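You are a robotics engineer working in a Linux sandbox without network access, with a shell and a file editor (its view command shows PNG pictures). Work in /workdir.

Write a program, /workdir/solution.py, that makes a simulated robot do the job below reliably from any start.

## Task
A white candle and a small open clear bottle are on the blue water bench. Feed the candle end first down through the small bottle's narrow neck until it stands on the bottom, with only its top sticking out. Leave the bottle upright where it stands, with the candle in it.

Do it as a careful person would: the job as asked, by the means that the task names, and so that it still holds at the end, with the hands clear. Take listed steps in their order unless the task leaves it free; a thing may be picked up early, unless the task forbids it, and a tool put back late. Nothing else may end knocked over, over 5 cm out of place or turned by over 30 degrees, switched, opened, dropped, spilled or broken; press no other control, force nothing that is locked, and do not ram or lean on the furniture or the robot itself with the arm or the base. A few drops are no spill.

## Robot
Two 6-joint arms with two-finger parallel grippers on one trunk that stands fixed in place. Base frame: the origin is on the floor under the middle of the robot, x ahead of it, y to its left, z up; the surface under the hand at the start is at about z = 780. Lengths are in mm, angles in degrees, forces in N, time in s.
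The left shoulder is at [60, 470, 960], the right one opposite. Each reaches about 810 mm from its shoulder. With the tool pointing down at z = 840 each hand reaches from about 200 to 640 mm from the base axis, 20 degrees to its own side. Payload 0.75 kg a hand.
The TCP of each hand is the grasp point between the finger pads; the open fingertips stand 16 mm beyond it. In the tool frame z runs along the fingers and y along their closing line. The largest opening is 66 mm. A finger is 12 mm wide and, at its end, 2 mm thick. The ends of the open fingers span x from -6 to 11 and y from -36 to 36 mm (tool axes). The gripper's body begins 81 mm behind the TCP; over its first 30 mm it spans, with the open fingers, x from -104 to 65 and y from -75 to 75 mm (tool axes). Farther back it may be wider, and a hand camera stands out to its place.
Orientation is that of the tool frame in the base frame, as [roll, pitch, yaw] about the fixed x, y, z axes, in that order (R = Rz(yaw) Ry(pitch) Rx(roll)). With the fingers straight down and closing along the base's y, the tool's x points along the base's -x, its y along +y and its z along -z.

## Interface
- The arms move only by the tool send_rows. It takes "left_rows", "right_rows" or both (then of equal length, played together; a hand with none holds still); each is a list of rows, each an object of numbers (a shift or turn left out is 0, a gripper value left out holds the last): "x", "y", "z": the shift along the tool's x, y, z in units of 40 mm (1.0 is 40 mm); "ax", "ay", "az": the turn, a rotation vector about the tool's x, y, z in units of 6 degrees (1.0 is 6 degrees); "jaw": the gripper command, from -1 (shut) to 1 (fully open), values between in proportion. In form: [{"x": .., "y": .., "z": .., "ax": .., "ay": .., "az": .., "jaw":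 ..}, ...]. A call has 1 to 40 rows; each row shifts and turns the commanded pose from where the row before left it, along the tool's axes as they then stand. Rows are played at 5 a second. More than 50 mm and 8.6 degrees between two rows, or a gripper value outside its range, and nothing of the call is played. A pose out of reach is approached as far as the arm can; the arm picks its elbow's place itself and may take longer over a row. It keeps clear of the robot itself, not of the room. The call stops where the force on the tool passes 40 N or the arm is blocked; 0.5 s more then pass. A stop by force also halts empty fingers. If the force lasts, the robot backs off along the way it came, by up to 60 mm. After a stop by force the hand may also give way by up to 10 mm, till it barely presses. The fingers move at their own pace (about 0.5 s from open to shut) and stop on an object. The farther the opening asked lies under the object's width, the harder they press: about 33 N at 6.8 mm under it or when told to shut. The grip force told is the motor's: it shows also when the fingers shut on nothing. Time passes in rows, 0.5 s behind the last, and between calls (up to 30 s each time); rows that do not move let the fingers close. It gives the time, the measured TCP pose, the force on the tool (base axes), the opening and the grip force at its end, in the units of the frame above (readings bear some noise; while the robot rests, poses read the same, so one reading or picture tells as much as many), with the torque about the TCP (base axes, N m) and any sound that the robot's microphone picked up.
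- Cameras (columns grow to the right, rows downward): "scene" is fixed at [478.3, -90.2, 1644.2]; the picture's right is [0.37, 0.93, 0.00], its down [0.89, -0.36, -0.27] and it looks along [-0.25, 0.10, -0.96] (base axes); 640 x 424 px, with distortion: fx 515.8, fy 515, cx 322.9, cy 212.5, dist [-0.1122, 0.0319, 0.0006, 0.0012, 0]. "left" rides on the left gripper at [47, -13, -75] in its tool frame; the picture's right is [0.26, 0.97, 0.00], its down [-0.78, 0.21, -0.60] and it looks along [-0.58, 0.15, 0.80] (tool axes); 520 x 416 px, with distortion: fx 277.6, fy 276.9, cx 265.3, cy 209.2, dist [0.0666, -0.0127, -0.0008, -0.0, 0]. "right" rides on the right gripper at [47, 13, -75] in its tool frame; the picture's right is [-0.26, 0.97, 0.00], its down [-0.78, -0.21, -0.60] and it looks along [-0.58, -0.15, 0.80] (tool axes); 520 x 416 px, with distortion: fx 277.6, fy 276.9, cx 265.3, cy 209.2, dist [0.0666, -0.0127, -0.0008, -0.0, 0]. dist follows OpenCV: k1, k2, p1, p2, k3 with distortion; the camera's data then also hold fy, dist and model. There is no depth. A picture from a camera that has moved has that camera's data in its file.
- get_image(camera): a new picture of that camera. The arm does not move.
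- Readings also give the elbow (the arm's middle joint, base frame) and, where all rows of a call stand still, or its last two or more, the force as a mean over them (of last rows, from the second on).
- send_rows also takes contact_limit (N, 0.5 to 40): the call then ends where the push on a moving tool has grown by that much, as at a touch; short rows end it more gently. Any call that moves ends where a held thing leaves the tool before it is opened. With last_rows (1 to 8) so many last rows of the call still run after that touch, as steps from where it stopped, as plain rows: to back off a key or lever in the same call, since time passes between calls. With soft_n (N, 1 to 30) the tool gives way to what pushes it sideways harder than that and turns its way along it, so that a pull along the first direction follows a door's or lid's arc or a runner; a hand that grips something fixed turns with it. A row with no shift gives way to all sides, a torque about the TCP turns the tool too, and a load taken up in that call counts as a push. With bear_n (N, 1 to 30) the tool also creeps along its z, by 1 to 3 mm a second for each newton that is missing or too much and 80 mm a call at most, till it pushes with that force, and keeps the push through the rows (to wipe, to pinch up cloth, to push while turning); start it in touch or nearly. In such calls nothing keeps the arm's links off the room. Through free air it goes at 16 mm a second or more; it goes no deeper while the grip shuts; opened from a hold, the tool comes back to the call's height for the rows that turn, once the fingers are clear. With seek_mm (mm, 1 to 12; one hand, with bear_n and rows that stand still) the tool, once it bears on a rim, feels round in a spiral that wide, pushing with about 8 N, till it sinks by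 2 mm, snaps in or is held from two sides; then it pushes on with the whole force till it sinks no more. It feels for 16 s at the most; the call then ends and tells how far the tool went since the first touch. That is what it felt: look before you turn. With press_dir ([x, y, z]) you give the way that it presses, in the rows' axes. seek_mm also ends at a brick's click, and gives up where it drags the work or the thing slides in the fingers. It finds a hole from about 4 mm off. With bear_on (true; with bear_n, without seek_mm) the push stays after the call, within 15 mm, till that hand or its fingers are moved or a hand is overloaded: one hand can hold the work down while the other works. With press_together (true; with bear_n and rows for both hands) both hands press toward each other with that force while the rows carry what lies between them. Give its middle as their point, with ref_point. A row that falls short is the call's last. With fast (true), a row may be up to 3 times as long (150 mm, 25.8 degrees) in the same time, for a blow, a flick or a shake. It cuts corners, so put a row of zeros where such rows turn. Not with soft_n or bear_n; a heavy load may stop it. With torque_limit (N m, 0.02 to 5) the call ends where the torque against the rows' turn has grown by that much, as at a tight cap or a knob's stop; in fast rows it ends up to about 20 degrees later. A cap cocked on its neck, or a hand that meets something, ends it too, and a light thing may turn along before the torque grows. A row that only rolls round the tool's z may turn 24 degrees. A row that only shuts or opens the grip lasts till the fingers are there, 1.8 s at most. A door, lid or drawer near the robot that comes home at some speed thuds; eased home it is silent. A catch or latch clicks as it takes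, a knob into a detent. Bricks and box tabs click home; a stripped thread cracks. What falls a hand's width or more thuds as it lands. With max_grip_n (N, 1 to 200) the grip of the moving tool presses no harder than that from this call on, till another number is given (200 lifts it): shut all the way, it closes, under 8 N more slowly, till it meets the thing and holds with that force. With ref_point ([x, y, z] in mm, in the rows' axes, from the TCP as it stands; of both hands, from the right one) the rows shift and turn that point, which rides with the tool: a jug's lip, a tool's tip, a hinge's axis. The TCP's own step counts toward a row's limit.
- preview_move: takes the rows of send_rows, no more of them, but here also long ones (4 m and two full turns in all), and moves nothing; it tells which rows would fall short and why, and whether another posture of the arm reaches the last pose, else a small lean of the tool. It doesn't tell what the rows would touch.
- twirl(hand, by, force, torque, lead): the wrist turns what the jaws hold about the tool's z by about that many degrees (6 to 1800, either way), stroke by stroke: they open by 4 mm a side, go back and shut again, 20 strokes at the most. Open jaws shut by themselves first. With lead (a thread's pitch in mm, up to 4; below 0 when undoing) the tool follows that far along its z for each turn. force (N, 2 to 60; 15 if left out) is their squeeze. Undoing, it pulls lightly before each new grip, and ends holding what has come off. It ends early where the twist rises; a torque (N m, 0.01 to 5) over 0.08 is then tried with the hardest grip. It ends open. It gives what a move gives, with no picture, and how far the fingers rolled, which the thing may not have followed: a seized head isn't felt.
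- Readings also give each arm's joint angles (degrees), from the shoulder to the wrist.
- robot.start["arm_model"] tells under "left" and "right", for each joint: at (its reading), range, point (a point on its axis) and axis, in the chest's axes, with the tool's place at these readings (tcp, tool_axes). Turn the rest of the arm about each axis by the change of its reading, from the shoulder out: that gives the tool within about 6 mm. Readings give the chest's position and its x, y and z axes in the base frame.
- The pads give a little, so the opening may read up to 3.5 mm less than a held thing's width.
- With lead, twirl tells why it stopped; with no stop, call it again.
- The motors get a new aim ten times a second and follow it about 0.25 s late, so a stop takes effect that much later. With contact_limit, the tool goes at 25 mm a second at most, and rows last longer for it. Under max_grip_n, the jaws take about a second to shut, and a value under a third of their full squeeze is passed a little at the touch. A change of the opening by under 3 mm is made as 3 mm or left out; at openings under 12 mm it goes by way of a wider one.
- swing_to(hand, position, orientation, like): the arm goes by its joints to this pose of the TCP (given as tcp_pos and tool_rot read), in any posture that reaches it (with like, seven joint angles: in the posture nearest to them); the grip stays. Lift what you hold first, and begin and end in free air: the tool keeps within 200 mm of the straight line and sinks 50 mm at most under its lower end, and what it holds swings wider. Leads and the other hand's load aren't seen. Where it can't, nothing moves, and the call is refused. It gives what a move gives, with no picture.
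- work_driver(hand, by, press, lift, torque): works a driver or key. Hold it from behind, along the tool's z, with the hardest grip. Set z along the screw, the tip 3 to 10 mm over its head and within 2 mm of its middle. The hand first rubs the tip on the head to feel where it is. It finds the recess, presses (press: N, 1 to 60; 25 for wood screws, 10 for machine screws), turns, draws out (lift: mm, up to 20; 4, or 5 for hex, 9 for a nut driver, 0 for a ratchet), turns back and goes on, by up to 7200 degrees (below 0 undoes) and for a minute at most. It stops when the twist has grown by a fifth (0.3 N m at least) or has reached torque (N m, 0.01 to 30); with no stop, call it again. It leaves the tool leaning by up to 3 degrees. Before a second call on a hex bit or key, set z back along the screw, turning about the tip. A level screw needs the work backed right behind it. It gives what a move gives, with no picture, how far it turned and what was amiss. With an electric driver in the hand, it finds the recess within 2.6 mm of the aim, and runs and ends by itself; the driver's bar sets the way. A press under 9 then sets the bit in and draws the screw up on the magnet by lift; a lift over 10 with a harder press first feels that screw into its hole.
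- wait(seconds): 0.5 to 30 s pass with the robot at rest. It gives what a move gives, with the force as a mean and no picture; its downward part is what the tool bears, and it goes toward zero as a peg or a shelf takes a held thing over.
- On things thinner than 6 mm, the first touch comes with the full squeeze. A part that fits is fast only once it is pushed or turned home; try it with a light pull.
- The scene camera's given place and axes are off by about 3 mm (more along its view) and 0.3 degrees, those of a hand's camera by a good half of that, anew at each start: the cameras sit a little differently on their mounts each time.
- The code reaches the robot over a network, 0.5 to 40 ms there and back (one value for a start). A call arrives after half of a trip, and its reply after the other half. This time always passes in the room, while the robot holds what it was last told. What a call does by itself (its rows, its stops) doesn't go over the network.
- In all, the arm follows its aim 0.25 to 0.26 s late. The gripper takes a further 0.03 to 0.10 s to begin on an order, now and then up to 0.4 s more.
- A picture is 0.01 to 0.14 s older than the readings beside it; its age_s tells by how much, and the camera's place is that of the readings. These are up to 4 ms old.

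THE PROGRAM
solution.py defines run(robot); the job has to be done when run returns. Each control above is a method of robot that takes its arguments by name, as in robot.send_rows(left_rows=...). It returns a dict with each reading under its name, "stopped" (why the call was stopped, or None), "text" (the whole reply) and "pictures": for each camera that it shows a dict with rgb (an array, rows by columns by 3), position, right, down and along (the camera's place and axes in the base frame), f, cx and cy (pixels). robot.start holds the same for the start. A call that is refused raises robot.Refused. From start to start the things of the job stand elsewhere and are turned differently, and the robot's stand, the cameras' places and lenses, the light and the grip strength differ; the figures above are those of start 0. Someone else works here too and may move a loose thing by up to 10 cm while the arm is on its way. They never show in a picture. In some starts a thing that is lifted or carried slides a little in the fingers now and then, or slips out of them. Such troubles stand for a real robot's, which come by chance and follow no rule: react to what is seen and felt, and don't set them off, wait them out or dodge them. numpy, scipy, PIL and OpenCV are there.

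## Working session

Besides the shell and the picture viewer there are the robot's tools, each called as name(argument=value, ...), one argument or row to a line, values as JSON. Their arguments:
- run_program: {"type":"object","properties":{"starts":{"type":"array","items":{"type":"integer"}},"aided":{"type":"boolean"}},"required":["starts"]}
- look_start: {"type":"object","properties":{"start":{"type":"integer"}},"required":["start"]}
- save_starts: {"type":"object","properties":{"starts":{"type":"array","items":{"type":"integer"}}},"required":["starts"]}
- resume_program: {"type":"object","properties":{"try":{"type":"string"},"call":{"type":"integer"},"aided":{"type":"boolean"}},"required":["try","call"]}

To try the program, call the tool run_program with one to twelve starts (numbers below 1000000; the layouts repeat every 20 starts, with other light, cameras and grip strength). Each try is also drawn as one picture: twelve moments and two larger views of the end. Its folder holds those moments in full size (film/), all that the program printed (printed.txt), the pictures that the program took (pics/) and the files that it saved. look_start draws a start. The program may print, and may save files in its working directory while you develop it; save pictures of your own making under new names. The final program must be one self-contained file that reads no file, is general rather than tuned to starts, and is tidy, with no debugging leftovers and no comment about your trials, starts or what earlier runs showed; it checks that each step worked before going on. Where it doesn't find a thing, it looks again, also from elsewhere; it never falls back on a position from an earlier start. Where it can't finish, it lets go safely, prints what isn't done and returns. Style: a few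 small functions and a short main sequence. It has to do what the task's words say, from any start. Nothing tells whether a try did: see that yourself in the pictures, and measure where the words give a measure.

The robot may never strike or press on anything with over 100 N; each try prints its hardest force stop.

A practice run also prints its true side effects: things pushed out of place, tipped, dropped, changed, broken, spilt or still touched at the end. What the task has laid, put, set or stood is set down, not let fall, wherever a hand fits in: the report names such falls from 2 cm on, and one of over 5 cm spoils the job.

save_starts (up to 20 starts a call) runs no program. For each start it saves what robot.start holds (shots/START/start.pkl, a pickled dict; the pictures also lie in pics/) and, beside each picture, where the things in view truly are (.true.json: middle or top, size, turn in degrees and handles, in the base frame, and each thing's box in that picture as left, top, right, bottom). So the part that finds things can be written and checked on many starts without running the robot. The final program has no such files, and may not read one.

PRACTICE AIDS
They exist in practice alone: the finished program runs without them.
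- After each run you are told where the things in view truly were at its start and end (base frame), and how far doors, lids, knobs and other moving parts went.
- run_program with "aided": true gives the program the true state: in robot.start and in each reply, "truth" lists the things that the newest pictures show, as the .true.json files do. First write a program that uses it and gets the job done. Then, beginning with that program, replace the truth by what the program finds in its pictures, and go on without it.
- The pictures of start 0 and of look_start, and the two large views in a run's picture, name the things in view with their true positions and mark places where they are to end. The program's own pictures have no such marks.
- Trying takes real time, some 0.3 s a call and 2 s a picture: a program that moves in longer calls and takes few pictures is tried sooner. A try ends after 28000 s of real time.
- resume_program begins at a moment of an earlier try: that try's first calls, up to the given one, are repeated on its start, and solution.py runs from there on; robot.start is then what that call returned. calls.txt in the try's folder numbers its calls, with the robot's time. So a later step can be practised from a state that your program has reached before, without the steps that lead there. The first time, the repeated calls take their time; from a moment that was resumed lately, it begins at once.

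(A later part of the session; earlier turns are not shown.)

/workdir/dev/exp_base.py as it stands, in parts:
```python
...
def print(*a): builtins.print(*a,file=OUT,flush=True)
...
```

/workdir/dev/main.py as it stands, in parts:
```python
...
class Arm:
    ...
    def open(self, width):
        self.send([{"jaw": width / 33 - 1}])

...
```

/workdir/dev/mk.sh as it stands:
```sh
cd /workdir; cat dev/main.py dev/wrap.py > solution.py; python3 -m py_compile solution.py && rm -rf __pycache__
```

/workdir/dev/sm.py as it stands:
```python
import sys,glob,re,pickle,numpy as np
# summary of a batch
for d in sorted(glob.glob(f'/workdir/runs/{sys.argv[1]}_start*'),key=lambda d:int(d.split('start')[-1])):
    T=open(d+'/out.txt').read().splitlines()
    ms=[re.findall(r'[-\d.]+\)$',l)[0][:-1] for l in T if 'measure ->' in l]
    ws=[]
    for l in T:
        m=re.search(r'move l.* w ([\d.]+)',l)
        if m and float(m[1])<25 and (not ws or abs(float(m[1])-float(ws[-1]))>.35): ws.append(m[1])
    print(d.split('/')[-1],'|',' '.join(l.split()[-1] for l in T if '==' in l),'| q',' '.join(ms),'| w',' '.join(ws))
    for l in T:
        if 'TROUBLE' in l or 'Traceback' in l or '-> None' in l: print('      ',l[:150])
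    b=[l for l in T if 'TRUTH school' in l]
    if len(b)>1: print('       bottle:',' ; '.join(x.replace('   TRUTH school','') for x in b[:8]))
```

run_program(
  starts=[7002,7003,7004,7005,7006,7007,7008,7009,7010,7011],
)

```text
start 7002: the program ran to its end; ended at 93 s after 64 calls; force stops 0; side effects: none; picture: runs/042_start7002/film.png
truly, at the start (base frame, mm): candle middle [370.0, 120.0, 789.0], turned 0.0 degrees; school bottle top [370.0, -103.0, 784.0], turned 92.0 degrees; school water bottle middle [370.0, -103.0, 860.0], turned 92.0 degrees; bottle cap middle [350.0, -220.0, 788.0], turned -90.0 degrees; urn tap lever middle [485.0, -290.0, 953.0], turned to 0.0 degrees (shut 0.0, open 60.0); hand-wash bucket tap middle [545.0, 370.0, 1009.0], turned to 0.0 degrees (shut 0.0, open 90.0); catch basin middle [470.0, 370.0, 815.0], turned 134.0 degrees; bottled water with its pump middle [657.0, 40.0, 960.0], turned -90.0 degrees; urn heat dial middle [532.0, -230.0, 831.0], turned to 180.0 degrees (shut 180.0, open 0.0); urn lid middle [641.0, -290.0, 1187.0], turned -90.0 degrees
truly, at the end (base frame, mm): candle middle [371.0, -104.0, 884.0], turned 12.0 degrees; school bottle top [370.0, -103.0, 784.0], turned 92.0 degrees; urn tap lever middle [485.0, -290.0, 953.0], turned to 0.0 degrees (shut 0.0, open 60.0); hand-wash bucket tap middle [545.0, 370.0, 1009.0], turned to 0.0 degrees (shut 0.0, open 90.0); bottle cap middle [350.0, -220.0, 788.0], turned -90.0 degrees; school water bottle middle [370.0, -103.0, 860.0], turned 92.0 degrees; catch basin middle [470.0, 370.0, 815.0], turned 134.0 degrees; blue drinking cup middle [371.0, 570.0, 833.0], turned -12.0 degrees; urn heat dial middle [532.0, -230.0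, 831.0], turned to 180.0 degrees (shut 180.0, open 0.0); urn lid middle [641.0, -290.0, 1187.0], turned -90.0 degrees; urn middle [615.0, -290.0, 975.0], turned -90.0 degrees; hand-wash bucket middle [677.0, 370.0, 1080.0], turned -90.0 degrees
truly, parts that move: urn tap lever turns from 0 (shut) to 60 (open) degrees: 0 at the start, 0 to 0 on the way, 0 at the end; hand-wash bucket tap turns from 0 (shut) to 90 (open) degrees: 0 at the start, 0 to 0 on the way, 0 at the end; urn heat dial turns from 180 (shut) to 0 (open) degrees: 180 at the start, 180 to 180 on the way, 180 at the end
The candle stands in the bottle.

start 7003: the program ran to its end; ended at 96 s after 67 calls; force stops 0; side effects: none; picture: runs/042_start7003/film.png
truly, at the start (base frame, mm): candle middle [420.0, 120.0, 789.0], turned 0.0 degrees; school water bottle middle [402.0, -97.0, 860.0], turned -100.0 degrees; urn tap lever middle [535.0, -290.0, 953.0], turned to 0.0 degrees (shut 0.0, open 60.0); hand-wash bucket tap middle [595.0, 370.0, 1009.0], turned to 0.0 degrees (shut 0.0, open 90.0); bottle cap middle [400.0, -220.0, 788.0], turned -90.0 degrees; catch basin middle [520.0, 370.0, 815.0], turned 134.0 degrees; urn heat dial middle [582.0, -230.0, 831.0], turned to 180.0 degrees (shut 180.0, open 0.0); water treatment plunger middle [728.0, 200.0, 1106.0], slid to -0.0 (shut 0.0, open 16.0); bottled water with its pump middle [707.0, 40.0, 960.0], turned -90.0 degrees; hand-wash bucket middle [727.0, 370.0, 1080.0], turned -90.0 degrees; urn lid middle [691.0, -290.0, 1187.0], turned -90.0 degrees; blue drinking cup middle [421.0, 570.0, 833.0], turned -12.0 degrees; bucket riser middle [750.0, 370.0, 870.0], turned -90.0 degrees; urn middle [665.0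, -290.0, 975.0], turned -90.0 degrees
truly, at the end (base frame, mm): candle middle [406.0, -98.0, 884.0], turned 7.0 degrees; school bottle top [402.0, -97.0, 784.0], turned -100.0 degrees; urn tap lever middle [535.0, -290.0, 953.0], turned to 0.0 degrees (shut 0.0, open 60.0); bottle cap middle [400.0, -220.0, 788.0], turned -90.0 degrees; school water bottle middle [402.0, -97.0, 860.0], turned -100.0 degrees; catch basin middle [520.0, 370.0, 815.0], turned 134.0 degrees; blue drinking cup middle [421.0, 570.0, 833.0], turned -12.0 degrees; urn heat dial middle [582.0, -230.0, 831.0], turned to 180.0 degrees (shut 180.0, open 0.0); urn lid middle [691.0, -290.0, 1187.0], turned -90.0 degrees
truly, parts that move: urn tap lever turns from 0 (shut) to 60 (open) degrees: 0 at the start, 0 to 0 on the way, 0 at the end; hand-wash bucket tap turns from 0 (shut) to 90 (open) degrees: 0 at the start, 0 to 0 on the way, 0 at the end; urn heat dial turns from 180 (shut) to 0 (open) degrees: 180 at the start, 180 to 180 on the way, 180 at the end; water treatment plunger slides from 0 (shut) to 16 (open) mm: -0 at the start, -0 to -0 on the way, -0 at the end
The candle stands in the bottle.

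start 7004: the program ran to its end; ended at 292 s after 219 calls; force stops 0; side effects: none; picture: runs/042_start7004/film.png
truly, at the start (base frame, mm): candle middle [320.0, 170.0, 789.0], turned 0.0 degrees; school water bottle middle [326.0, -7.0, 860.0], turned -172.0 degrees; urn tap lever middle [435.0, -237.0, 953.0], turned to 0.0 degrees (shut 0.0, open 60.0); bottle cap middle [300.0, -170.0, 788.0], turned -90.0 degrees; urn heat dial middle [482.0, -177.0, 831.0], turned to 180.0 degrees (shut 180.0, open 0.0); hand-wash bucket tap middle [495.0, 420.0, 1009.0], turned to 0.0 degrees (shut 0.0, open 90.0); urn middle [565.0, -238.0, 975.0], turned -91.0 degrees; bottled water with its pump middle [607.0, 90.0, 960.0], turned -90.0 degrees; catch basin middle [420.0, 420.0, 815.0], turned 134.0 degrees; hand-wash bucket middle [627.0, 420.0, 1080.0], turned -90.0 degrees; bucket riser middle [650.0, 420.0, 870.0], turned -90.0 degrees
truly, at the end (base frame, mm): candle middle [327.0, -8.0, 884.0], turned -73.0 degrees; urn tap lever middle [435.0, -237.0, 953.0], turned to 0.0 degrees (shut 0.0, open 60.0); hand-wash bucket tap middle [495.0, 420.0, 1009.0], turned to 0.0 degrees (shut 0.0, open 90.0); catch basin middle [420.0, 420.0, 815.0], turned 134.0 degrees; bottle cap middle [300.0, -170.0, 788.0], turned -90.0 degrees; urn heat dial middle [482.0, -177.0, 831.0], turned to 180.0 degrees (shut 180.0, open 0.0); hand-wash bucket middle [627.0, 420.0, 1080.0], turned -90.0 degrees; urn middle [565.0, -238.0, 975.0], turned -91.0 degrees; school water bottle middle [326.0, -7.0, 860.0], turned -172.0 degrees; bucket riser middle [650.0, 420.0, 870.0], turned -90.0 degrees
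truly, parts that move: urn tap lever turns from 0 (shut) to 60 (open) degrees: 0 at the start, 0 to 0 on the way, 0 at the end; urn heat dial turns from 180 (shut) to 0 (open) degrees: 180 at the start, 180 to 180 on the way, 180 at the end; hand-wash bucket tap turns from 0 (shut) to 90 (open) degrees: 0 at the start, 0 to 0 on the way, 0 at the end
The candle stands in the bottle.

start 7005: the program ran to its end; ended at 159 s after 109 calls; force stops 0; side effects: none; picture: runs/042_start7005/film.png
truly, at the start (base frame, mm): candle middle [320.0, 70.0, 789.0], turned 0.0 degrees; school bottle top [337.0, -138.0, 784.0], turned -63.0 degrees; urn tap lever middle [435.0, -340.0, 953.0], turned to 0.0 degrees (shut 0.0, open 60.0); school water bottle middle [337.0, -138.0, 860.0], turned -63.0 degrees; hand-wash bucket tap middle [495.0, 320.0, 1009.0], turned to 0.0 degrees (shut 0.0, open 90.0); catch basin middle [420.0, 320.0, 815.0], turned 134.0 degrees; bottle cap middle [300.0, -270.0, 788.0], turned -90.0 degrees; urn heat dial middle [482.0, -280.0, 831.0], turned to 180.0 degrees (shut 180.0, open 0.0); bottled water with its pump middle [607.0, -10.0, 960.0], turned -90.0 degrees; hand-wash bucket middle [627.0, 320.0, 1080.0], turned -90.0 degrees; bucket riser middle [650.0, 320.0, 870.0], turned -90.0 degrees; urn middle [565.0, -340.0, 975.0], turned -90.0 degrees; blue drinking cup middle [321.0, 520.0, 833.0], turned -12.0 degrees
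truly, at the end (base frame, mm): candle middle [341.0, -137.0, 884.0], turned -178.0 degrees; urn tap lever middle [435.0, -340.0, 953.0], turned to 0.0 degrees (shut 0.0, open 60.0); hand-wash bucket tap middle [495.0, 320.0, 1009.0], turned to 0.0 degrees (shut 0.0, open 90.0); bottle cap middle [300.0, -270.0, 788.0], turned -90.0 degrees; school water bottle middle [337.0, -138.0, 860.0], turned -63.0 degrees; catch basin middle [420.0, 320.0, 815.0], turned 134.0 degrees; blue drinking cup middle [321.0, 520.0, 833.0], turned -12.0 degrees; urn heat dial middle [482.0, -280.0, 831.0], turned to 180.0 degrees (shut 180.0, open 0.0); hand-wash bucket middle [627.0, 320.0, 1080.0], turned -90.0 degrees; urn middle [565.0, -340.0, 975.0], turned -90.0 degrees; bucket riser middle [650.0, 320.0, 870.0], turned -90.0 degrees
truly, parts that move: urn tap lever turns from 0 (shut) to 60 (open) degrees: 0 at the start, 0 to 0 on the way, 0 at the end; hand-wash bucket tap turns from 0 (shut) to 90 (open) degrees: 0 at the start, 0 to 0 on the way, 0 at the end; urn heat dial turns from 180 (shut) to 0 (open) degrees: 180 at the start, 180 to 180 on the way, 180 at the end
The candle stands in the bottle.

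start 7006: the program ran to its end; ended at 91 s after 63 calls; force stops 0; side effects: none; picture: runs/042_start7006/film.png
truly, at the start (base frame, mm): candle middle [370.0, 120.0, 789.0], turned 0.0 degrees; school bottle top [383.0, -97.0, 784.0], turned 70.0 degrees; school water bottle middle [383.0, -97.0, 860.0], turned 70.0 degrees; urn tap lever middle [485.0, -290.0, 953.0], turned to 0.0 degrees (shut 0.0, open 60.0); bottle cap middle [350.0, -220.0, 788.0], turned -90.0 degrees; urn heat dial middle [532.0, -230.0, 831.0], turned to 180.0 degrees (shut 180.0, open 0.0); urn middle [615.0, -290.0, 975.0], turned -90.0 degrees; catch basin middle [470.0, 370.0, 815.0], turned 134.0 degrees; urn lid middle [641.0, -290.0, 1187.0], turned -90.0 degrees; bottled water with its pump middle [657.0, 40.0, 960.0], turned -90.0 degrees; hand-wash bucket middle [677.0, 370.0, 1080.0], turned -90.0 degrees
truly, at the end (base frame, mm): candle middle [383.0, -96.0, 884.0], turned 11.0 degrees; school bottle top [383.0, -97.0, 784.0], turned 70.0 degrees; urn tap lever middle [485.0, -290.0, 953.0], turned to 0.0 degrees (shut 0.0, open 60.0); bottle cap middle [350.0, -220.0, 788.0], turned -90.0 degrees; catch basin middle [470.0, 370.0, 815.0], turned 134.0 degrees; school water bottle middle [383.0, -97.0, 860.0], turned 70.0 degrees; blue drinking cup middle [371.0, 570.0, 833.0], turned -12.0 degrees; urn heat dial middle [532.0, -230.0, 831.0], turned to 180.0 degrees (shut 180.0, open 0.0); urn lid middle [641.0, -290.0, 1187.0], turned -90.0 degrees; hand-wash bucket middle [677.0, 370.0, 1080.0], turned -90.0 degrees; urn middle [615.0, -290.0, 975.0], turned -90.0 degrees
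truly, parts that move: urn tap lever turns from 0 (shut) to 60 (open) degrees: 0 at the start, 0 to 0 on the way, 0 at the end; urn heat dial turns from 180 (shut) to 0 (open) degrees: 180 at the start, 180 to 180 on the way, 180 at the end; hand-wash bucket tap turns from 0 (shut) to 90 (open) degrees: 0 at the start, 0 to 0 on the way, 0 at the end
The candle stands in the bottle.

start 7007: the program ran to its end; ended at 89 s after 62 calls; force stops 0; side effects: none; picture: runs/042_start7007/film.png
truly, at the start (base frame, mm): candle middle [370.0, 120.0, 789.0], turned 0.0 degrees; school bottle top [365.0, -93.0, 784.0], turned -83.0 degrees; school water bottle middle [365.0, -93.0, 860.0], turned -83.0 degrees; bottle cap middle [350.0, -220.0, 788.0], turned -90.0 degrees; urn heat dial middle [532.0, -230.0, 831.0], turned to 180.0 degrees (shut 180.0, open 0.0); hand-wash bucket tap middle [545.0, 370.0, 1009.0], turned to 0.0 degrees (shut 0.0, open 90.0); catch basin middle [470.0, 370.0, 815.0], turned 134.0 degrees; urn middle [615.0, -290.0, 975.0], turned -90.0 degrees; bottled water with its pump middle [657.0, 40.0, 960.0], turned -90.0 degrees; hand-wash bucket middle [677.0, 370.0, 1080.0], turned -90.0 degrees
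truly, at the end (base frame, mm): candle middle [368.0, -94.0, 884.0], turned 5.0 degrees; urn tap lever middle [485.0, -290.0, 953.0], turned to 0.0 degrees (shut 0.0, open 60.0); bottle cap middle [350.0, -220.0, 788.0], turned -90.0 degrees; catch basin middle [470.0, 370.0, 815.0], turned 134.0 degrees; school water bottle middle [365.0, -93.0, 860.0], turned -83.0 degrees; blue drinking cup middle [371.0, 570.0, 833.0], turned -12.0 degrees; urn heat dial middle [532.0, -230.0, 831.0], turned to 180.0 degrees (shut 180.0, open 0.0); urn middle [615.0, -290.0, 975.0], turned -90.0 degrees; hand-wash bucket middle [677.0, 370.0, 1080.0], turned -90.0 degrees
truly, parts that move: urn heat dial turns from 180 (shut) to 0 (open) degrees: 180 at the start, 180 to 180 on the way, 180 at the end; hand-wash bucket tap turns from 0 (shut) to 90 (open) degrees: 0 at the start, 0 to 0 on the way, 0 at the end; urn tap lever turns from 0 (shut) to 60 (open) degrees: 0 at the start, 0 to 0 on the way, 0 at the end; water treatment plunger slides from 0 (shut) to 16 (open) mm: -0 at the start, -0 to -0 on the way, -0 at the end
The candle stands in the bottle.

start 7008: the program ran to its end; ended at 91 s after 62 calls; force stops 0; side effects: none; picture: runs/042_start7008/film.png
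truly, at the start (base frame, mm): candle middle [320.0, 120.0, 789.0], turned 0.0 degrees; school bottle top [330.0, -103.0, 784.0], turned 20.0 degrees; school water bottle middle [330.0, -103.0, 860.0], turned 20.0 degrees; urn tap lever middle [435.0, -290.0, 953.0], turned to 0.0 degrees (shut 0.0, open 60.0); bottle cap middle [300.0, -220.0, 788.0], turned -90.0 degrees; urn heat dial middle [482.0, -230.0, 831.0], turned to 180.0 degrees (shut 180.0, open 0.0); bottled water with its pump middle [607.0, 40.0, 960.0], turned -90.0 degrees; urn middle [565.0, -290.0, 975.0], turned -90.0 degrees; catch basin middle [420.0, 370.0, 815.0], turned 134.0 degrees
truly, at the end (base frame, mm): candle middle [330.0, -102.0, 884.0], turned 12.0 degrees; urn tap lever middle [435.0, -290.0, 953.0], turned to 0.0 degrees (shut 0.0, open 60.0); bottle cap middle [300.0, -220.0, 788.0], turned -90.0 degrees; catch basin middle [420.0, 370.0, 815.0], turned 134.0 degrees; school water bottle middle [330.0, -103.0, 860.0], turned 20.0 degrees; urn heat dial middle [482.0, -230.0, 831.0], turned to 180.0 degrees (shut 180.0, open 0.0); urn middle [565.0, -290.0, 975.0], turned -90.0 degrees; hand-wash bucket middle [627.0, 370.0, 1080.0], turned -90.0 degrees; bucket riser middle [650.0, 370.0, 870.0], turned -90.0 degrees
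truly, parts that move: urn tap lever turns from 0 (shut) to 60 (open) degrees: 0 at the start, 0 to 0 on the way, 0 at the end; urn heat dial turns from 180 (shut) to 0 (open) degrees: 180 at the start, 180 to 180 on the way, 180 at the end; hand-wash bucket tap turns from 0 (shut) to 90 (open) degrees: 0 at the start, 0 to 0 on the way, 0 at the end
The candle stands in the bottle.

start 7009: the program ran to its end; ended at 148 s after 106 calls; force stops 0; side effects: none; picture: runs/042_start7009/film.png
truly, at the start (base frame, mm): candle middle [370.0, 120.0, 789.0], turned 0.0 degrees; school bottle top [369.0, -93.0, 784.0], turned -132.0 degrees; school water bottle middle [369.0, -93.0, 860.0], turned -132.0 degrees; bottle cap middle [350.0, -220.0, 788.0], turned -90.0 degrees; urn heat dial middle [532.0, -230.0, 831.0], turned to 180.0 degrees (shut 180.0, open 0.0); catch basin middle [470.0, 370.0, 815.0], turned 134.0 degrees; urn middle [615.0, -290.0, 975.0], turned -90.0 degrees; bottled water with its pump middle [657.0, 40.0, 960.0], turned -90.0 degrees; hand-wash bucket middle [677.0, 370.0, 1080.0], turned -90.0 degrees
truly, at the end (base frame, mm): candle middle [370.0, -93.0, 884.0], turned -54.0 degrees; urn tap lever middle [485.0, -290.0, 953.0], turned to 0.0 degrees (shut 0.0, open 60.0); bottle cap middle [350.0, -220.0, 788.0], turned -90.0 degrees; school water bottle middle [369.0, -93.0, 860.0], turned -132.0 degrees; catch basin middle [470.0, 370.0, 815.0], turned 134.0 degrees; blue drinking cup middle [371.0, 570.0, 833.0], turned -12.0 degrees; urn heat dial middle [532.0, -230.0, 831.0], turned to 180.0 degrees (shut 180.0, open 0.0); urn middle [615.0, -290.0, 975.0], turned -90.0 degrees; hand-wash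 bucket middle [677.0, 370.0, 1080.0], turned -90.0 degrees
truly, parts that move: urn heat dial turns from 180 (shut) to 0 (open) degrees: 180 at the start, 180 to 180 on the way, 180 at the end; urn tap lever turns from 0 (shut) to 60 (open) degrees: 0 at the start, 0 to 0 on the way, 0 at the end; hand-wash bucket tap turns from 0 (shut) to 90 (open) degrees: 0 at the start, 0 to 0 on the way, 0 at the end
The candle stands in the bottle.

start 7010: the program ran to its end; ended at 96 s after 66 calls; force stops 0; side effects: none; picture: runs/042_start7010/film.png
truly, at the start (base frame, mm): candle middle [420.0, 120.0, 789.0], turned 0.0 degrees; school bottle top [407.0, -142.0, 784.0], turned 8.0 degrees; school water bottle middle [407.0, -142.0, 860.0], turned 8.0 degrees; bottle cap middle [400.0, -220.0, 788.0], turned -90.0 degrees; urn tap lever middle [535.0, -290.0, 953.0], turned to 0.0 degrees (shut 0.0, open 60.0); urn heat dial middle [582.0, -230.0, 831.0], turned to 180.0 degrees (shut 180.0, open 0.0); urn middle [665.0, -290.0, 975.0], turned -90.0 degrees; catch basin middle [520.0, 370.0, 815.0], turned 134.0 degrees; bottled water with its pump middle [707.0, 40.0, 960.0], turned -90.0 degrees
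truly, at the end (base frame, mm): candle middle [410.0, -143.0, 884.0], turned 18.0 degrees; urn tap lever middle [535.0, -290.0, 953.0], turned to 0.0 degrees (shut 0.0, open 60.0); school water bottle middle [407.0, -142.0, 860.0], turned 8.0 degrees; bottle cap middle [400.0, -220.0, 788.0], turned -90.0 degrees; catch basin middle [520.0, 370.0, 815.0], turned 134.0 degrees; blue drinking cup middle [421.0, 570.0, 833.0], turned -12.0 degrees; urn heat dial middle [582.0, -230.0, 831.0], turned to 180.0 degrees (shut 180.0, open 0.0)
truly, parts that move: urn tap lever turns from 0 (shut) to 60 (open) degrees: 0 at the start, 0 to 0 on the way, 0 at the end; urn heat dial turns from 180 (shut) to 0 (open) degrees: 180 at the start, 180 to 180 on the way, 180 at the end; water treatment plunger slides from 0 (shut) to 16 (open) mm: -0 at the start, -0 to -0 on the way, -0 at the end
The candle stands in the bottle.

start 7011: the program ran to its end; ended at 92 s after 63 calls; force stops 0; side effects: none; picture: runs/042_start7011/film.png
truly, at the start (base frame, mm): candle middle [370.0, 170.0, 789.0], turned 0.0 degrees; school bottle top [379.0, -47.0, 784.0], turned 95.0 degrees; school water bottle middle [379.0, -47.0, 860.0], turned 95.0 degrees; bottle cap middle [350.0, -170.0, 788.0], turned -90.0 degrees; hand-wash bucket tap middle [545.0, 420.0, 1009.0], turned to 0.0 degrees (shut 0.0, open 90.0); urn heat dial middle [532.0, -180.0, 831.0], turned to 180.0 degrees (shut 180.0, open 0.0); catch basin middle [470.0, 420.0, 815.0], turned 134.0 degrees; urn middle [615.0, -240.0, 975.0], turned -90.0 degrees; hand-wash bucket middle [677.0, 420.0, 1080.0], turned -90.0 degrees; bottled water with its pump middle [657.0, 90.0,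 960.0], turned -90.0 degrees; bucket riser middle [700.0, 420.0, 870.0], turned -90.0 degrees; blue drinking cup middle [371.0, 620.0, 833.0], turned -12.0 degrees
truly, at the end (base frame, mm): candle middle [382.0, -50.0, 884.0], turned 12.0 degrees; urn tap lever middle [485.0, -240.0, 953.0], turned to 0.0 degrees (shut 0.0, open 60.0); bottle cap middle [350.0, -170.0, 788.0], turned -90.0 degrees; catch basin middle [470.0, 420.0, 815.0], turned 134.0 degrees; school water bottle middle [379.0, -47.0, 860.0], turned 95.0 degrees; urn heat dial middle [532.0, -180.0, 831.0], turned to 180.0 degrees (shut 180.0, open 0.0); blue drinking cup middle [371.0, 620.0, 833.0], turned -12.0 degrees; hand-wash bucket middle [677.0, 420.0, 1080.0], turned -90.0 degrees; urn middle [615.0, -240.0, 975.0], turned -90.0 degrees
truly, parts that move: hand-wash bucket tap turns from 0 (shut) to 90 (open) degrees: 0 at the start, 0 to 0 on the way, 0 at the end; urn heat dial turns from 180 (shut) to 0 (open) degrees: 180 at the start, 180 to 180 on the way, 180 at the end; urn tap lever turns from 0 (shut) to 60 (open) degrees: 0 at the start, 0 to 0 on the way, 0 at the end
The candle stands in the bottle.
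```

```bash
cd /workdir/runs; head -5 042_start7004/calls.txt | cut -c1-200; for d in 041_* 042_*; do n=$(grep -c "left the tool" $d/calls.txt); s=$(grep -ci "stopped" $d/calls.txt); t=$(grep -c thud $d/calls.txt); echo -n "$d slips=$n stops=$s thud=$t; "; done; echo; for d in 041_* 042_*; do grep -Hi "stopped\|thud" $d/calls.txt | cut -c1-220; done
```

```text
1 2.2 s send_rows
2 3.7 s send_rows
3 7.1 s send_rows
4 7.1 s get_image
5 8.3 s send_rows
041_start6012 slips=0 stops=0 thud=0; 041_start6013 slips=0 stops=0 thud=0; 041_start6014 slips=0 stops=0 thud=0; 041_start6015 slips=0 stops=0 thud=0; 041_start6016 slips=0 stops=0 thud=0; 041_start6017 slips=0 stops=0 thud=0; 041_start6018 slips=0 stops=0 thud=0; 041_start6019 slips=0 stops=0 thud=0; 041_start6020 slips=0 stops=0 thud=0; 041_start6021 slips=0 stops=0 thud=0; 042_start7002 slips=0 stops=0 thud=0; 042_start7003 slips=0 stops=0 thud=0; 042_start7004 slips=0 stops=0 thud=0; 042_start7005 slips=0 stops=0 thud=0; 042_start7006 slips=0 stops=0 thud=0; 042_start7007 slips=0 stops=0 thud=0; 042_start7008 slips=0 stops=0 thud=0; 042_start7009 slips=0 stops=0 thud=0; 042_start7010 slips=0 stops=0 thud=0; 042_start7011 slips=0 stops=0 thud=0; 
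```

View /workdir/runs/042_start7004/film.png

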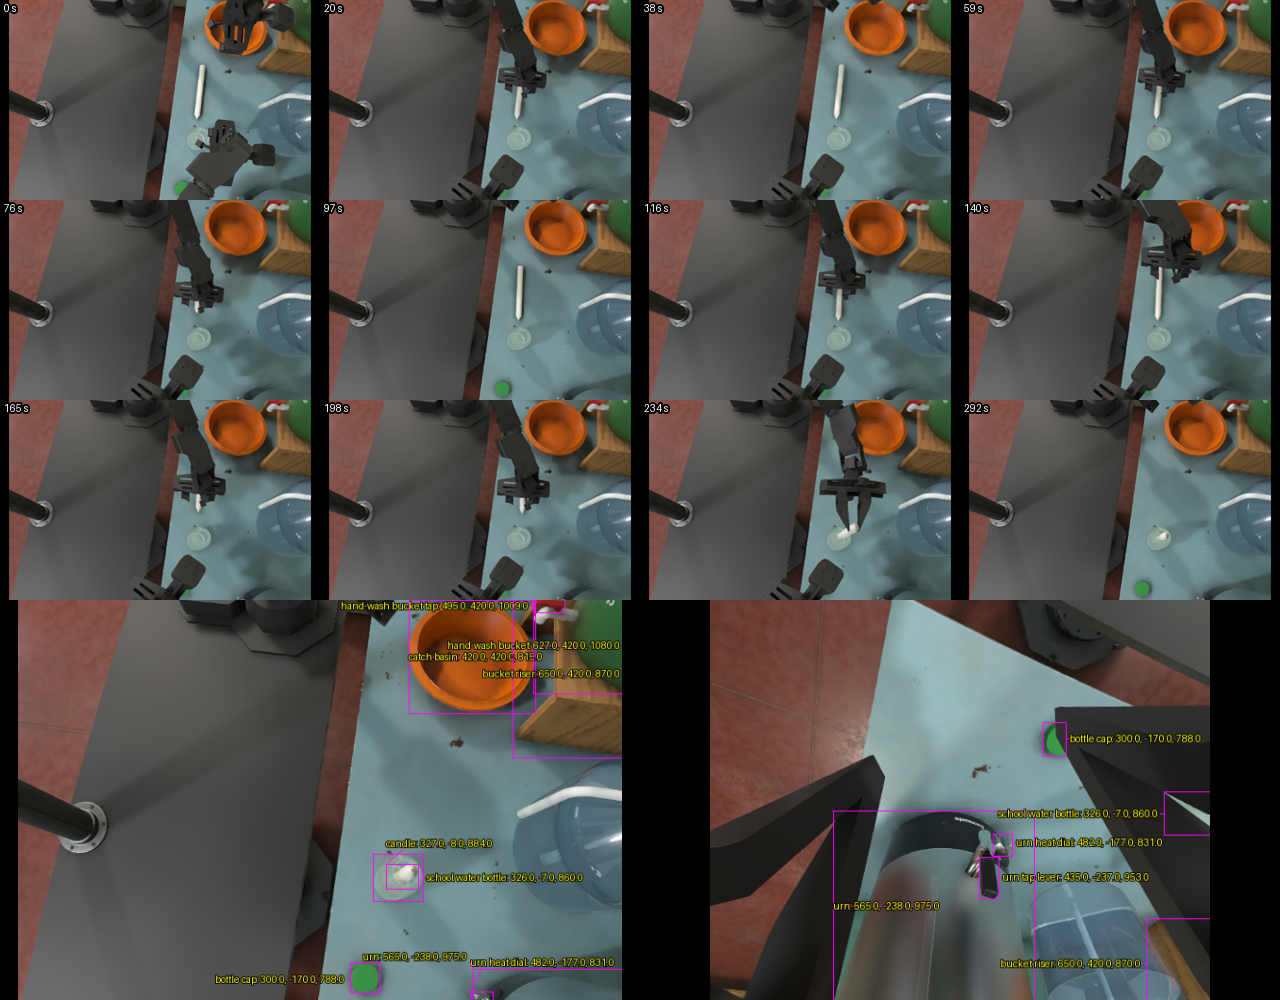

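View /workdir/runs/042_start7005/film.png

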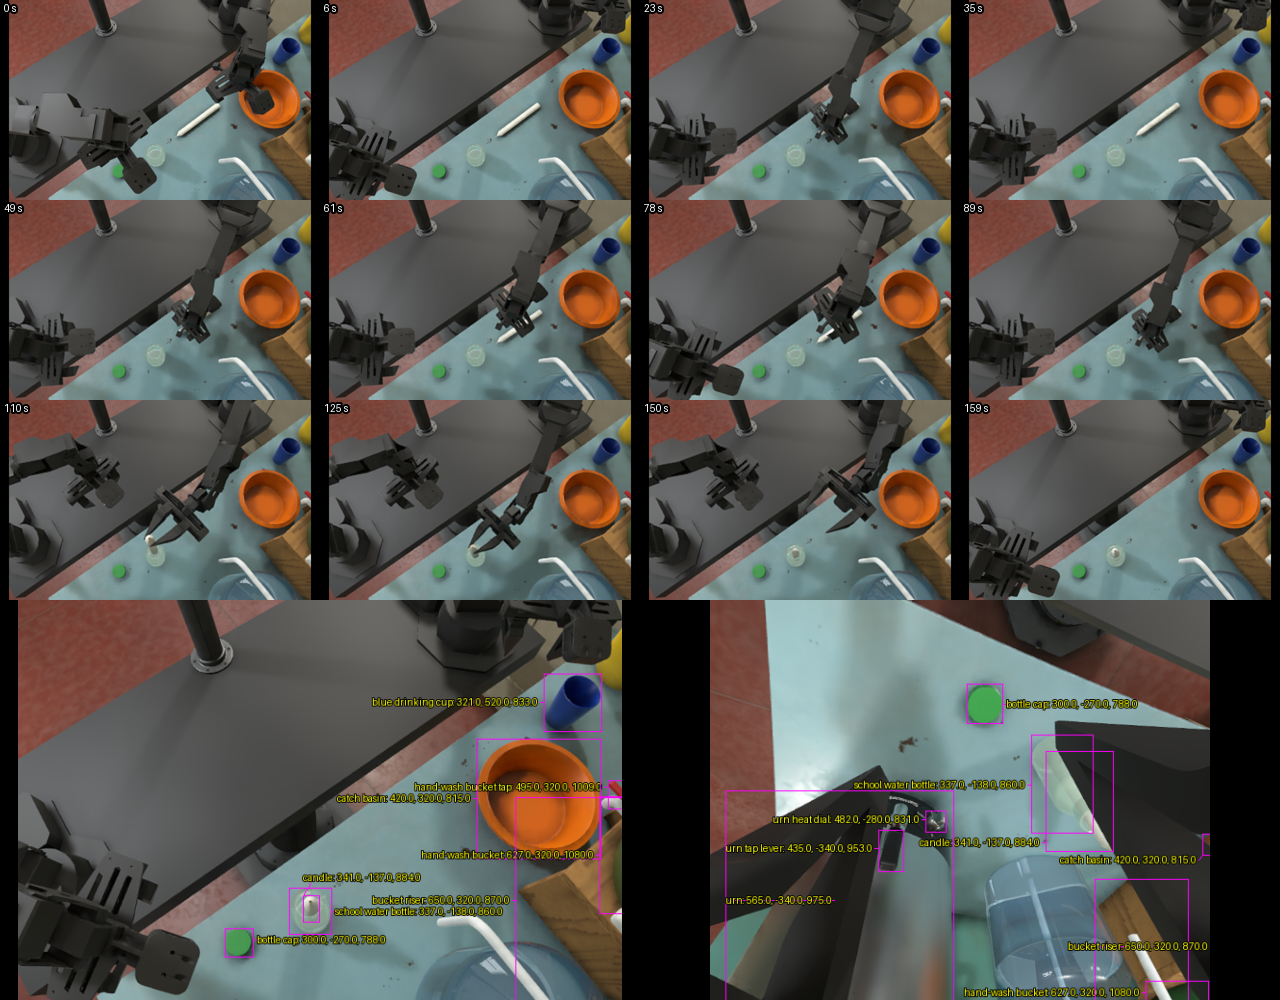

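```bash
cd /workdir; sh dev/mk.sh; for d in runs/041_* runs/042_*; do echo -n "$(basename $d):$(ls $d/pics | grep -c 'scene.png') "; done
```

```text
041_start6012:2 041_start6013:2 041_start6014:2 041_start6015:2 041_start6016:2 041_start6017:2 041_start6018:2 041_start6019:2 041_start6020:2 041_start6021:2 042_start7002:2 042_start7003:2 042_start7004:6 042_start7005:4 042_start7006:2 042_start7007:2 042_start7008:2 042_start7009:3 042_start7010:2 042_start7011:2 
```

run_program(
  starts=[7004,7005,7009,6020],
  aided=true,
)

```text
start 7004: the program ran to its end; ended at 120 s after 90 calls; force stops 0; side effects: none; picture: runs/043_start7004/film.png
truly, at the start (base frame, mm): candle middle [320.0, 170.0, 789.0], turned 0.0 degrees; school water bottle middle [326.0, -7.0, 860.0], turned -172.0 degrees; urn tap lever middle [435.0, -237.0, 953.0], turned to 0.0 degrees (shut 0.0, open 60.0); bottle cap middle [300.0, -170.0, 788.0], turned -90.0 degrees; urn heat dial middle [482.0, -177.0, 831.0], turned to 180.0 degrees (shut 180.0, open 0.0); hand-wash bucket tap middle [495.0, 420.0, 1009.0], turned to 0.0 degrees (shut 0.0, open 90.0); urn middle [565.0, -238.0, 975.0], turned -91.0 degrees; bottled water with its pump middle [607.0, 90.0, 960.0], turned -90.0 degrees; catch basin middle [420.0, 420.0, 815.0], turned 134.0 degrees; hand-wash bucket middle [627.0, 420.0, 1080.0], turned -90.0 degrees; bucket riser middle [650.0, 420.0, 870.0], turned -90.0 degrees
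truly, at the end (base frame, mm): candle middle [327.0, -8.0, 884.0], turned -2.0 degrees; urn tap lever middle [435.0, -237.0, 953.0], turned to 0.0 degrees (shut 0.0, open 60.0); hand-wash bucket tap middle [495.0, 420.0, 1009.0], turned to 0.0 degrees (shut 0.0, open 90.0); catch basin middle [420.0, 420.0, 815.0], turned 134.0 degrees; bottle cap middle [300.0, -170.0, 788.0], turned -90.0 degrees; urn heat dial middle [482.0, -177.0, 831.0], turned to 180.0 degrees (shut 180.0, open 0.0); hand-wash bucket middle [627.0, 420.0, 1080.0], turned -90.0 degrees; urn middle [565.0, -238.0, 975.0], turned -91.0 degrees; school water bottle middle [326.0, -7.0, 860.0], turned -172.0 degrees; bucket riser middle [650.0, 420.0, 870.0], turned -90.0 degrees
truly, parts that move: urn tap lever turns from 0 (shut) to 60 (open) degrees: 0 at the start, 0 to 0 on the way, 0 at the end; urn heat dial turns from 180 (shut) to 0 (open) degrees: 180 at the start, 180 to 180 on the way, 180 at the end; hand-wash bucket tap turns from 0 (shut) to 90 (open) degrees: 0 at the start, 0 to 0 on the way, 0 at the end
The candle stands in the bottle.

start 7005: the program ran to its end; ended at 92 s after 63 calls; force stops 0; side effects: none; picture: runs/043_start7005/film.png
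truly, at the start (base frame, mm): candle middle [320.0, 70.0, 789.0], turned 0.0 degrees; school bottle top [337.0, -138.0, 784.0], turned -63.0 degrees; urn tap lever middle [435.0, -340.0, 953.0], turned to 0.0 degrees (shut 0.0, open 60.0); school water bottle middle [337.0, -138.0, 860.0], turned -63.0 degrees; hand-wash bucket tap middle [495.0, 320.0, 1009.0], turned to 0.0 degrees (shut 0.0, open 90.0); catch basin middle [420.0, 320.0, 815.0], turned 134.0 degrees; bottle cap middle [300.0, -270.0, 788.0], turned -90.0 degrees; urn heat dial middle [482.0, -280.0, 831.0], turned to 180.0 degrees (shut 180.0, open 0.0); bottled water with its pump middle [607.0, -10.0, 960.0], turned -90.0 degrees; hand-wash bucket middle [627.0, 320.0, 1080.0], turned -90.0 degrees; bucket riser middle [650.0, 320.0, 870.0], turned -90.0 degrees; urn middle [565.0, -340.0, 975.0], turned -90.0 degrees; blue drinking cup middle [321.0, 520.0, 833.0], turned -12.0 degrees
truly, at the end (base frame, mm): candle middle [339.0, -137.0, 884.0], turned 1.0 degrees; school bottle top [337.0, -138.0, 784.0], turned -63.0 degrees; urn tap lever middle [435.0, -340.0, 953.0], turned to 0.0 degrees (shut 0.0, open 60.0); hand-wash bucket tap middle [495.0, 320.0, 1009.0], turned to 0.0 degrees (shut 0.0, open 90.0); bottle cap middle [300.0, -270.0, 788.0], turned -90.0 degrees; school water bottle middle [337.0, -138.0, 860.0], turned -63.0 degrees; catch basin middle [420.0, 320.0, 815.0], turned 134.0 degrees; blue drinking cup middle [321.0, 520.0, 833.0], turned -12.0 degrees; urn heat dial middle [482.0, -280.0, 831.0], turned to 180.0 degrees (shut 180.0, open 0.0); hand-wash bucket middle [627.0, 320.0, 1080.0], turned -90.0 degrees; urn middle [565.0, -340.0, 975.0], turned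 -90.0 degrees; bucket riser middle [650.0, 320.0, 870.0], turned -90.0 degrees
truly, parts that move: urn tap lever turns from 0 (shut) to 60 (open) degrees: 0 at the start, 0 to 0 on the way, 0 at the end; hand-wash bucket tap turns from 0 (shut) to 90 (open) degrees: 0 at the start, 0 to 0 on the way, 0 at the end; urn heat dial turns from 180 (shut) to 0 (open) degrees: 180 at the start, 180 to 180 on the way, 180 at the end
The candle stands in the bottle.

start 7009: the program ran to its end; ended at 189 s after 126 calls; force stops 0; side effects: none; picture: runs/043_start7009/film.png
truly, at the start (base frame, mm): candle middle [370.0, 120.0, 789.0], turned 0.0 degrees; school bottle top [369.0, -93.0, 784.0], turned -132.0 degrees; school water bottle middle [369.0, -93.0, 860.0], turned -132.0 degrees; bottle cap middle [350.0, -220.0, 788.0], turned -90.0 degrees; urn heat dial middle [532.0, -230.0, 831.0], turned to 180.0 degrees (shut 180.0, open 0.0); catch basin middle [470.0, 370.0, 815.0], turned 134.0 degrees; urn middle [615.0, -290.0, 975.0], turned -90.0 degrees; bottled water with its pump middle [657.0, 40.0, 960.0], turned -90.0 degrees; hand-wash bucket middle [677.0, 370.0, 1080.0], turned -90.0 degrees
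truly, at the end (base frame, mm): candle middle [369.0, -93.0, 884.0], turned -142.0 degrees; urn tap lever middle [485.0, -290.0, 953.0], turned to 0.0 degrees (shut 0.0, open 60.0); bottle cap middle [350.0, -220.0, 788.0], turned -90.0 degrees; school water bottle middle [369.0, -93.0, 860.0], turned -132.0 degrees; catch basin middle [470.0, 370.0, 815.0], turned 134.0 degrees; blue drinking cup middle [371.0, 570.0, 833.0], turned -12.0 degrees; urn heat dial middle [532.0, -230.0, 831.0], turned to 180.0 degrees (shut 180.0, open 0.0); urn middle [615.0, -290.0, 975.0], turned -90.0 degrees; hand-wash bucket middle [677.0, 370.0, 1080.0], turned -90.0 degrees
truly, parts that move: urn heat dial turns from 180 (shut) to 0 (open) degrees: 180 at the start, 180 to 180 on the way, 180 at the end; urn tap lever turns from 0 (shut) to 60 (open) degrees: 0 at the start, 0 to 0 on the way, 0 at the end; hand-wash bucket tap turns from 0 (shut) to 90 (open) degrees: 0 at the start, 0 to 0 on the way, 0 at the end
The candle stands in the bottle.

start 6020: the program ran to its end; ended at 122 s after 92 calls; force stops 0; side effects: none; picture: runs/043_start6020/film.png
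truly, at the start (base frame, mm): candle middle [420.0, 70.0, 789.0], turned 0.0 degrees; school bottle top [391.0, -156.0, 784.0], turned 115.0 degrees; school water bottle middle [391.0, -156.0, 860.0], turned 115.0 degrees; bottle cap middle [400.0, -270.0, 788.0], turned -90.0 degrees; urn tap lever middle [535.0, -340.0, 953.0], turned to 0.0 degrees (shut 0.0, open 60.0); urn heat dial middle [582.0, -280.0, 831.0], turned to 180.0 degrees (shut 180.0, open 0.0); hand-wash bucket tap middle [595.0, 320.0, 1009.0], turned to 0.0 degrees (shut 0.0, open 90.0); catch basin middle [520.0, 320.0, 815.0], turned 134.0 degrees
truly, at the end (base frame, mm): candle middle [396.0, -156.0, 884.0], turned 4.0 degrees; school bottle top [391.0, -156.0, 784.0], turned 115.0 degrees; urn tap lever middle [535.0, -340.0, 953.0], turned to 0.0 degrees (shut 0.0, open 60.0); school water bottle middle [391.0, -156.0, 860.0], turned 115.0 degrees; bottle cap middle [400.0, -270.0, 788.0], turned -90.0 degrees; hand-wash bucket tap middle [595.0, 320.0, 1009.0], turned to 0.0 degrees (shut 0.0, open 90.0); blue drinking cup middle [421.0, 520.0, 833.0], turned -12.0 degrees; catch basin middle [520.0, 320.0, 815.0], turned 134.0 degrees; urn heat dial middle [582.0, -280.0, 831.0], turned to 180.0 degrees (shut 180.0, open 0.0)
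truly, parts that move: urn tap lever turns from 0 (shut) to 60 (open) degrees: 0 at the start, 0 to 0 on the way, 0 at the end; urn heat dial turns from 180 (shut) to 0 (open) degrees: 180 at the start, 180 to 180 on the way, 180 at the end; hand-wash bucket tap turns from 0 (shut) to 90 (open) degrees: 0 at the start, 0 to 0 on the way, 0 at the end
The candle stands in the bottle.
```

```bash
cd /workdir; cp dev/main.py solution.py; md5sum solution.py runs/042_start7004/solution.py; cd dev; python3 sm.py 043 | cut -c1-260; echo; grep -n "TRUTH candle\|TROUBLE\|==" ../runs/043_start7009/out.txt | cut -c1-130 | head -60; ls ../runs/042_start7004 ../runs/042_start7004/pics | head -40
```

```text
c39639afe569679bc8cc256f0a6eb17d  solution.py
c39639afe569679bc8cc256f0a6eb17d  runs/042_start7004/solution.py
043_start6020 | survey make_room pick pick stand_up feed let_go | q 0.98 0.97 0.99 0.93 0.78 0.82 0.68 0.77 0.89 | w 19.2
043_start7004 | survey make_room pick pick stand_up feed let_go | q 0.95 0.99 1.00 0.99 0.86 0.82 0.67 0.76 0.87 | w 19.2
043_start7005 | survey make_room pick stand_up feed let_go | q 1.00 1.00 1.00 0.95 0.87 0.86 0.73 0.67 0.86 | w 19.6 19.2
043_start7009 | survey make_room pick stand_up put_back survey make_room pick stand_up put_back survey make_room pick stand_up put_back survey make_room pick stand_up feed let_go | q 0.97 0.99 0.95 0.86 0.84 0.73 0.73 1.00 | w 19.5 19.0 17.0
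       22 TROUBLE stopped in row 6 (left hand): the held thing left the tool; the commanded pose is now the measured one
       43 TROUBLE stopped in row 8 (left hand): the held thing left the tool; the commanded pose is now the measured one
       64 TROUBLE stopped in row 5 (left hand): the held thing left the tool; the commanded pose is now the measured one

1:0 == survey
7:5    TRUTH candle [370.0, 120.0, 789.0] 0.0 90
10:5 == make_room
11:5 == pick
24:21 == stand_up
25:22 TROUBLE stopped in row 6 (left hand): the held thing left the tool; the commanded pose is now the measured one
26:22 == put_back
27:23 == survey
31:27    TRUTH candle [370.0, 116.0, 789.0] 1.0 90
34:27 == make_room
35:27 == pick
47:42 == stand_up
48:43 TROUBLE stopped in row 8 (left hand): the held thing left the tool; the commanded pose is now the measured one
49:43 == put_back
50:44 == survey
54:48    TRUTH candle [344.0, 98.0, 789.0] -179.0 90
57:48 == make_room
58:48 == pick
70:63 == stand_up
71:64 TROUBLE stopped in row 5 (left hand): the held thing left the tool; the commanded pose is now the measured one
72:64 == put_back
73:65 == survey
77:69    TRUTH candle [344.0, 98.0, 789.0] -178.0 90
80:69 == make_room
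81:69 == pick
93:84 == stand_up
96:86 == feed
98:88    TRUTH candle [372.0, -89.0, 1087.0] -165.0 3
100:90    TRUTH candle [372.0, -89.0, 1088.0] -165.0 3
104:93    TRUTH candle [368.0, -94.0, 1050.0] -165.0 1
106:95    TRUTH candle [368.0, -94.0, 1049.0] -165.0 1
110:97    TRUTH candle [369.0, -95.0, 1022.0] -165.0 1
112:99    TRUTH candle [368.0, -95.0, 1021.0] -165.0 1
116:101    TRUTH candle [367.0, -93.0, 972.0] -165.0 1
118:103    TRUTH candle [367.0, -93.0, 971.0] -165.0 1
122:105    TRUTH candle [369.0, -94.0, 921.0] -165.0 1
124:107    TRUTH candle [369.0, -94.0, 920.0] -165.0 1
128:109    TRUTH candle [369.0, -94.0, 894.0] -165.0 0
130:111    TRUTH candle [369.0, -93.0, 893.0] -165.0 0
136:116    TRUTH candle [369.0, -92.0, 884.0] -142.0 1
139:118 == let_go
142:122    TRUTH candle [369.0, -93.0, 884.0] -142.0 0
../runs/042_start7004:
calls.txt
film
film.png
pics
printed.txt
solution.py

../runs/042_start7004/pics:
000_left.json
000_left.png
000_right.json
000_right.png
000_scene.json
000_scene.png
005_scene.json
005_scene.png
010_right.json
010_right.png
011_left.json
011_left.png
013_left.json
013_left.png
016_left.json
016_left.png
018_left.json
018_left.png
024_left.json
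024_left.png
033_scene.json
033_scene.png
038_right.json
038_right.png
039_left.json
039_left.png
041_left.json
041_left.png
044_left.json
044_left.png
046_left.json
```

```bash
cd /workdir/runs; for d in 042_start7004 042_start7005 042_start7009; do echo $d; ls $d/pics | grep png | sed 's/.png//; s/_left/L/; s/_right/R/; s/_scene/S/' | tr '\n' ' '; echo; done; cat 042_start7004/pics/$(ls 042_start7004/pics | grep left.json | sed -n 3p) | cut -c1-600
```

```text
042_start7004
000L 000R 000S 005S 010R 011L 013L 016L 018L 024L 033S 038R 039L 041L 044L 046L 051L 065R 066L 068L 071L 073L 079L 088S 093R 094L 096L 099L 101L 107L 116S 121R 122L 124L 126L 131L 144R 145L 148L 150L 152L 157L 166S 170R 171L 174L 176L 178L 182L 188R 190R 192R 195R 199R 201R 203R 206R 208R 210R 212R 214R 217R 219R 222R 224R 227R 229R 233R 235R 241R 243R 248R 250R 
042_start7005
000L 000R 000S 005S 010R 011L 013L 016L 022L 031S 036R 037L 039L 043L 050L 059S 064R 065L 067L 070L 076L 082R 084R 087R 089R 091R 094R 096R 098R 101R 103R 106R 108R 110R 113R 119R 122R 126R 129R 
042_start7009
000L 000R 000S 006S 011R 012L 014L 017L 023L 032S 037R 038L 040L 043L 049L 063R 064L 066L 069L 076L 082R 085R 088R 091R 093R 095R 098R 100R 103R 105R 107R 110R 115R 118R 122R 125R 
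{"position": [317.6, 138.9, 948.0], "right": [-0.9622, -0.2705, 0.0336], "down": [-0.2213, 0.8472, 0.483], "along": [-0.159, 0.4573, -0.875], "f": 277.6, "cx": 265.3, "cy": 209.2, "fy": 276.9, "dist": [0.0666, -0.0127, -0.0008, -0.0, 0], "model": "radial", "age_s": 0.049}
```

```bash
cd /workdir/runs; python3 - <<'E'
import cv2,numpy as np,glob,re
for d in ('042_start7004','042_start7005','042_start7009','040_start5001','043_start7009'):
    C=[l.split() for l in open(d+'/calls.txt')]
    P=sorted(glob.glob(d+'/pics/*.png'))[3:]
    G=[i for i,c in enumerate(C) if c[3]=='get_image']
    cams=[re.search(r'_(\w+)\.png',p.split('/')[-1])[1] for p in P]
    print(d,len(G),len(P))
    for k,(i,cam) in enumerate(zip(G,cams)):
        if cam=='scene' and k:
            j=G[k-1]; t=[float(c[1]) for c in C[j:i+1]]
            print('   last picture',cams[k-1],'at',t[0],'then call durations',np.diff(t).round(1))
rows=[]
for d,names in (('042_start7004',('024_left','079_left','107_left','157_left')),('042_start7004',('033_scene','088_scene','116_scene','166_scene')),('042_start7005',('022_left','031_scene','050_left','059_scene'))):
    rows.append(np.hstack([cv2.putText(cv2.resize(cv2.imread(f'{d}/pics/{n}.png'),(360,260)),d[-4:]+' '+n,(5,15),0,.5,(0,255,255),1) for n in names]))
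r=[cv2.putText(cv2.resize(cv2.imread(f'{d}/pics/{n}.png'),(360,260)),d[-4:]+' '+n,(5,15),0,.5,(0,255,255),1) for d,n in (('042_start7009','032_scene'),('042_start7004','250_right'),('042_start7005','129_right'),('042_start7009','125_right'))]
cv2.imwrite('../dev/v.png',np.vstack(rows+[np.hstack(r)]))
E
```

```text
042_start7004 70 70
   last picture left at 26.1 then call durations [1.1 1.9 1.2 2.7 5.4 2.3 0. ]
   last picture left at 82.9 then call durations [1.1 3.  1.1 1.4 5.3 2.4 0. ]
   last picture left at 116.5 then call durations [1.  1.9 1.2 2.7 5.6 2.3 0.1]
   last picture left at 172.5 then call durations [1.1 2.2 1.1 2.2 5.3 2.4 0. ]
042_start7005 36 36
   last picture left at 23.5 then call durations [1.1 2.  1.1 2.4 5.3 2.  0. ]
   last picture left at 56.8 then call durations [1.5 2.5 1.2 1.9 5.4 1.9 0.1]
042_start7009 33 33
   last picture left at 25.7 then call durations [1.1 2.7 2.  1.8 5.1 2.  0. ]
040_start5001 39 39
   last picture left at 20.6 then call durations [1.1 2.  1.1 2.1 5.5 1.9 0. ]
   last picture left at 51.6 then call durations [1.1 2.2 1.1 2.1 5.4 1.9 0. ]
043_start7009 40 40
   last picture left at 26.6 then call durations [1.1 2.3 1.6 2.1 5.2 1.9 0.1]
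   last picture left at 58.2 then call durations [1.5 2.6 1.6 1.7 5.2 2.  0. ]
   last picture left at 90.2 then call durations [1.  2.1 2.  2.1 5.2 1.9 0.1]
```

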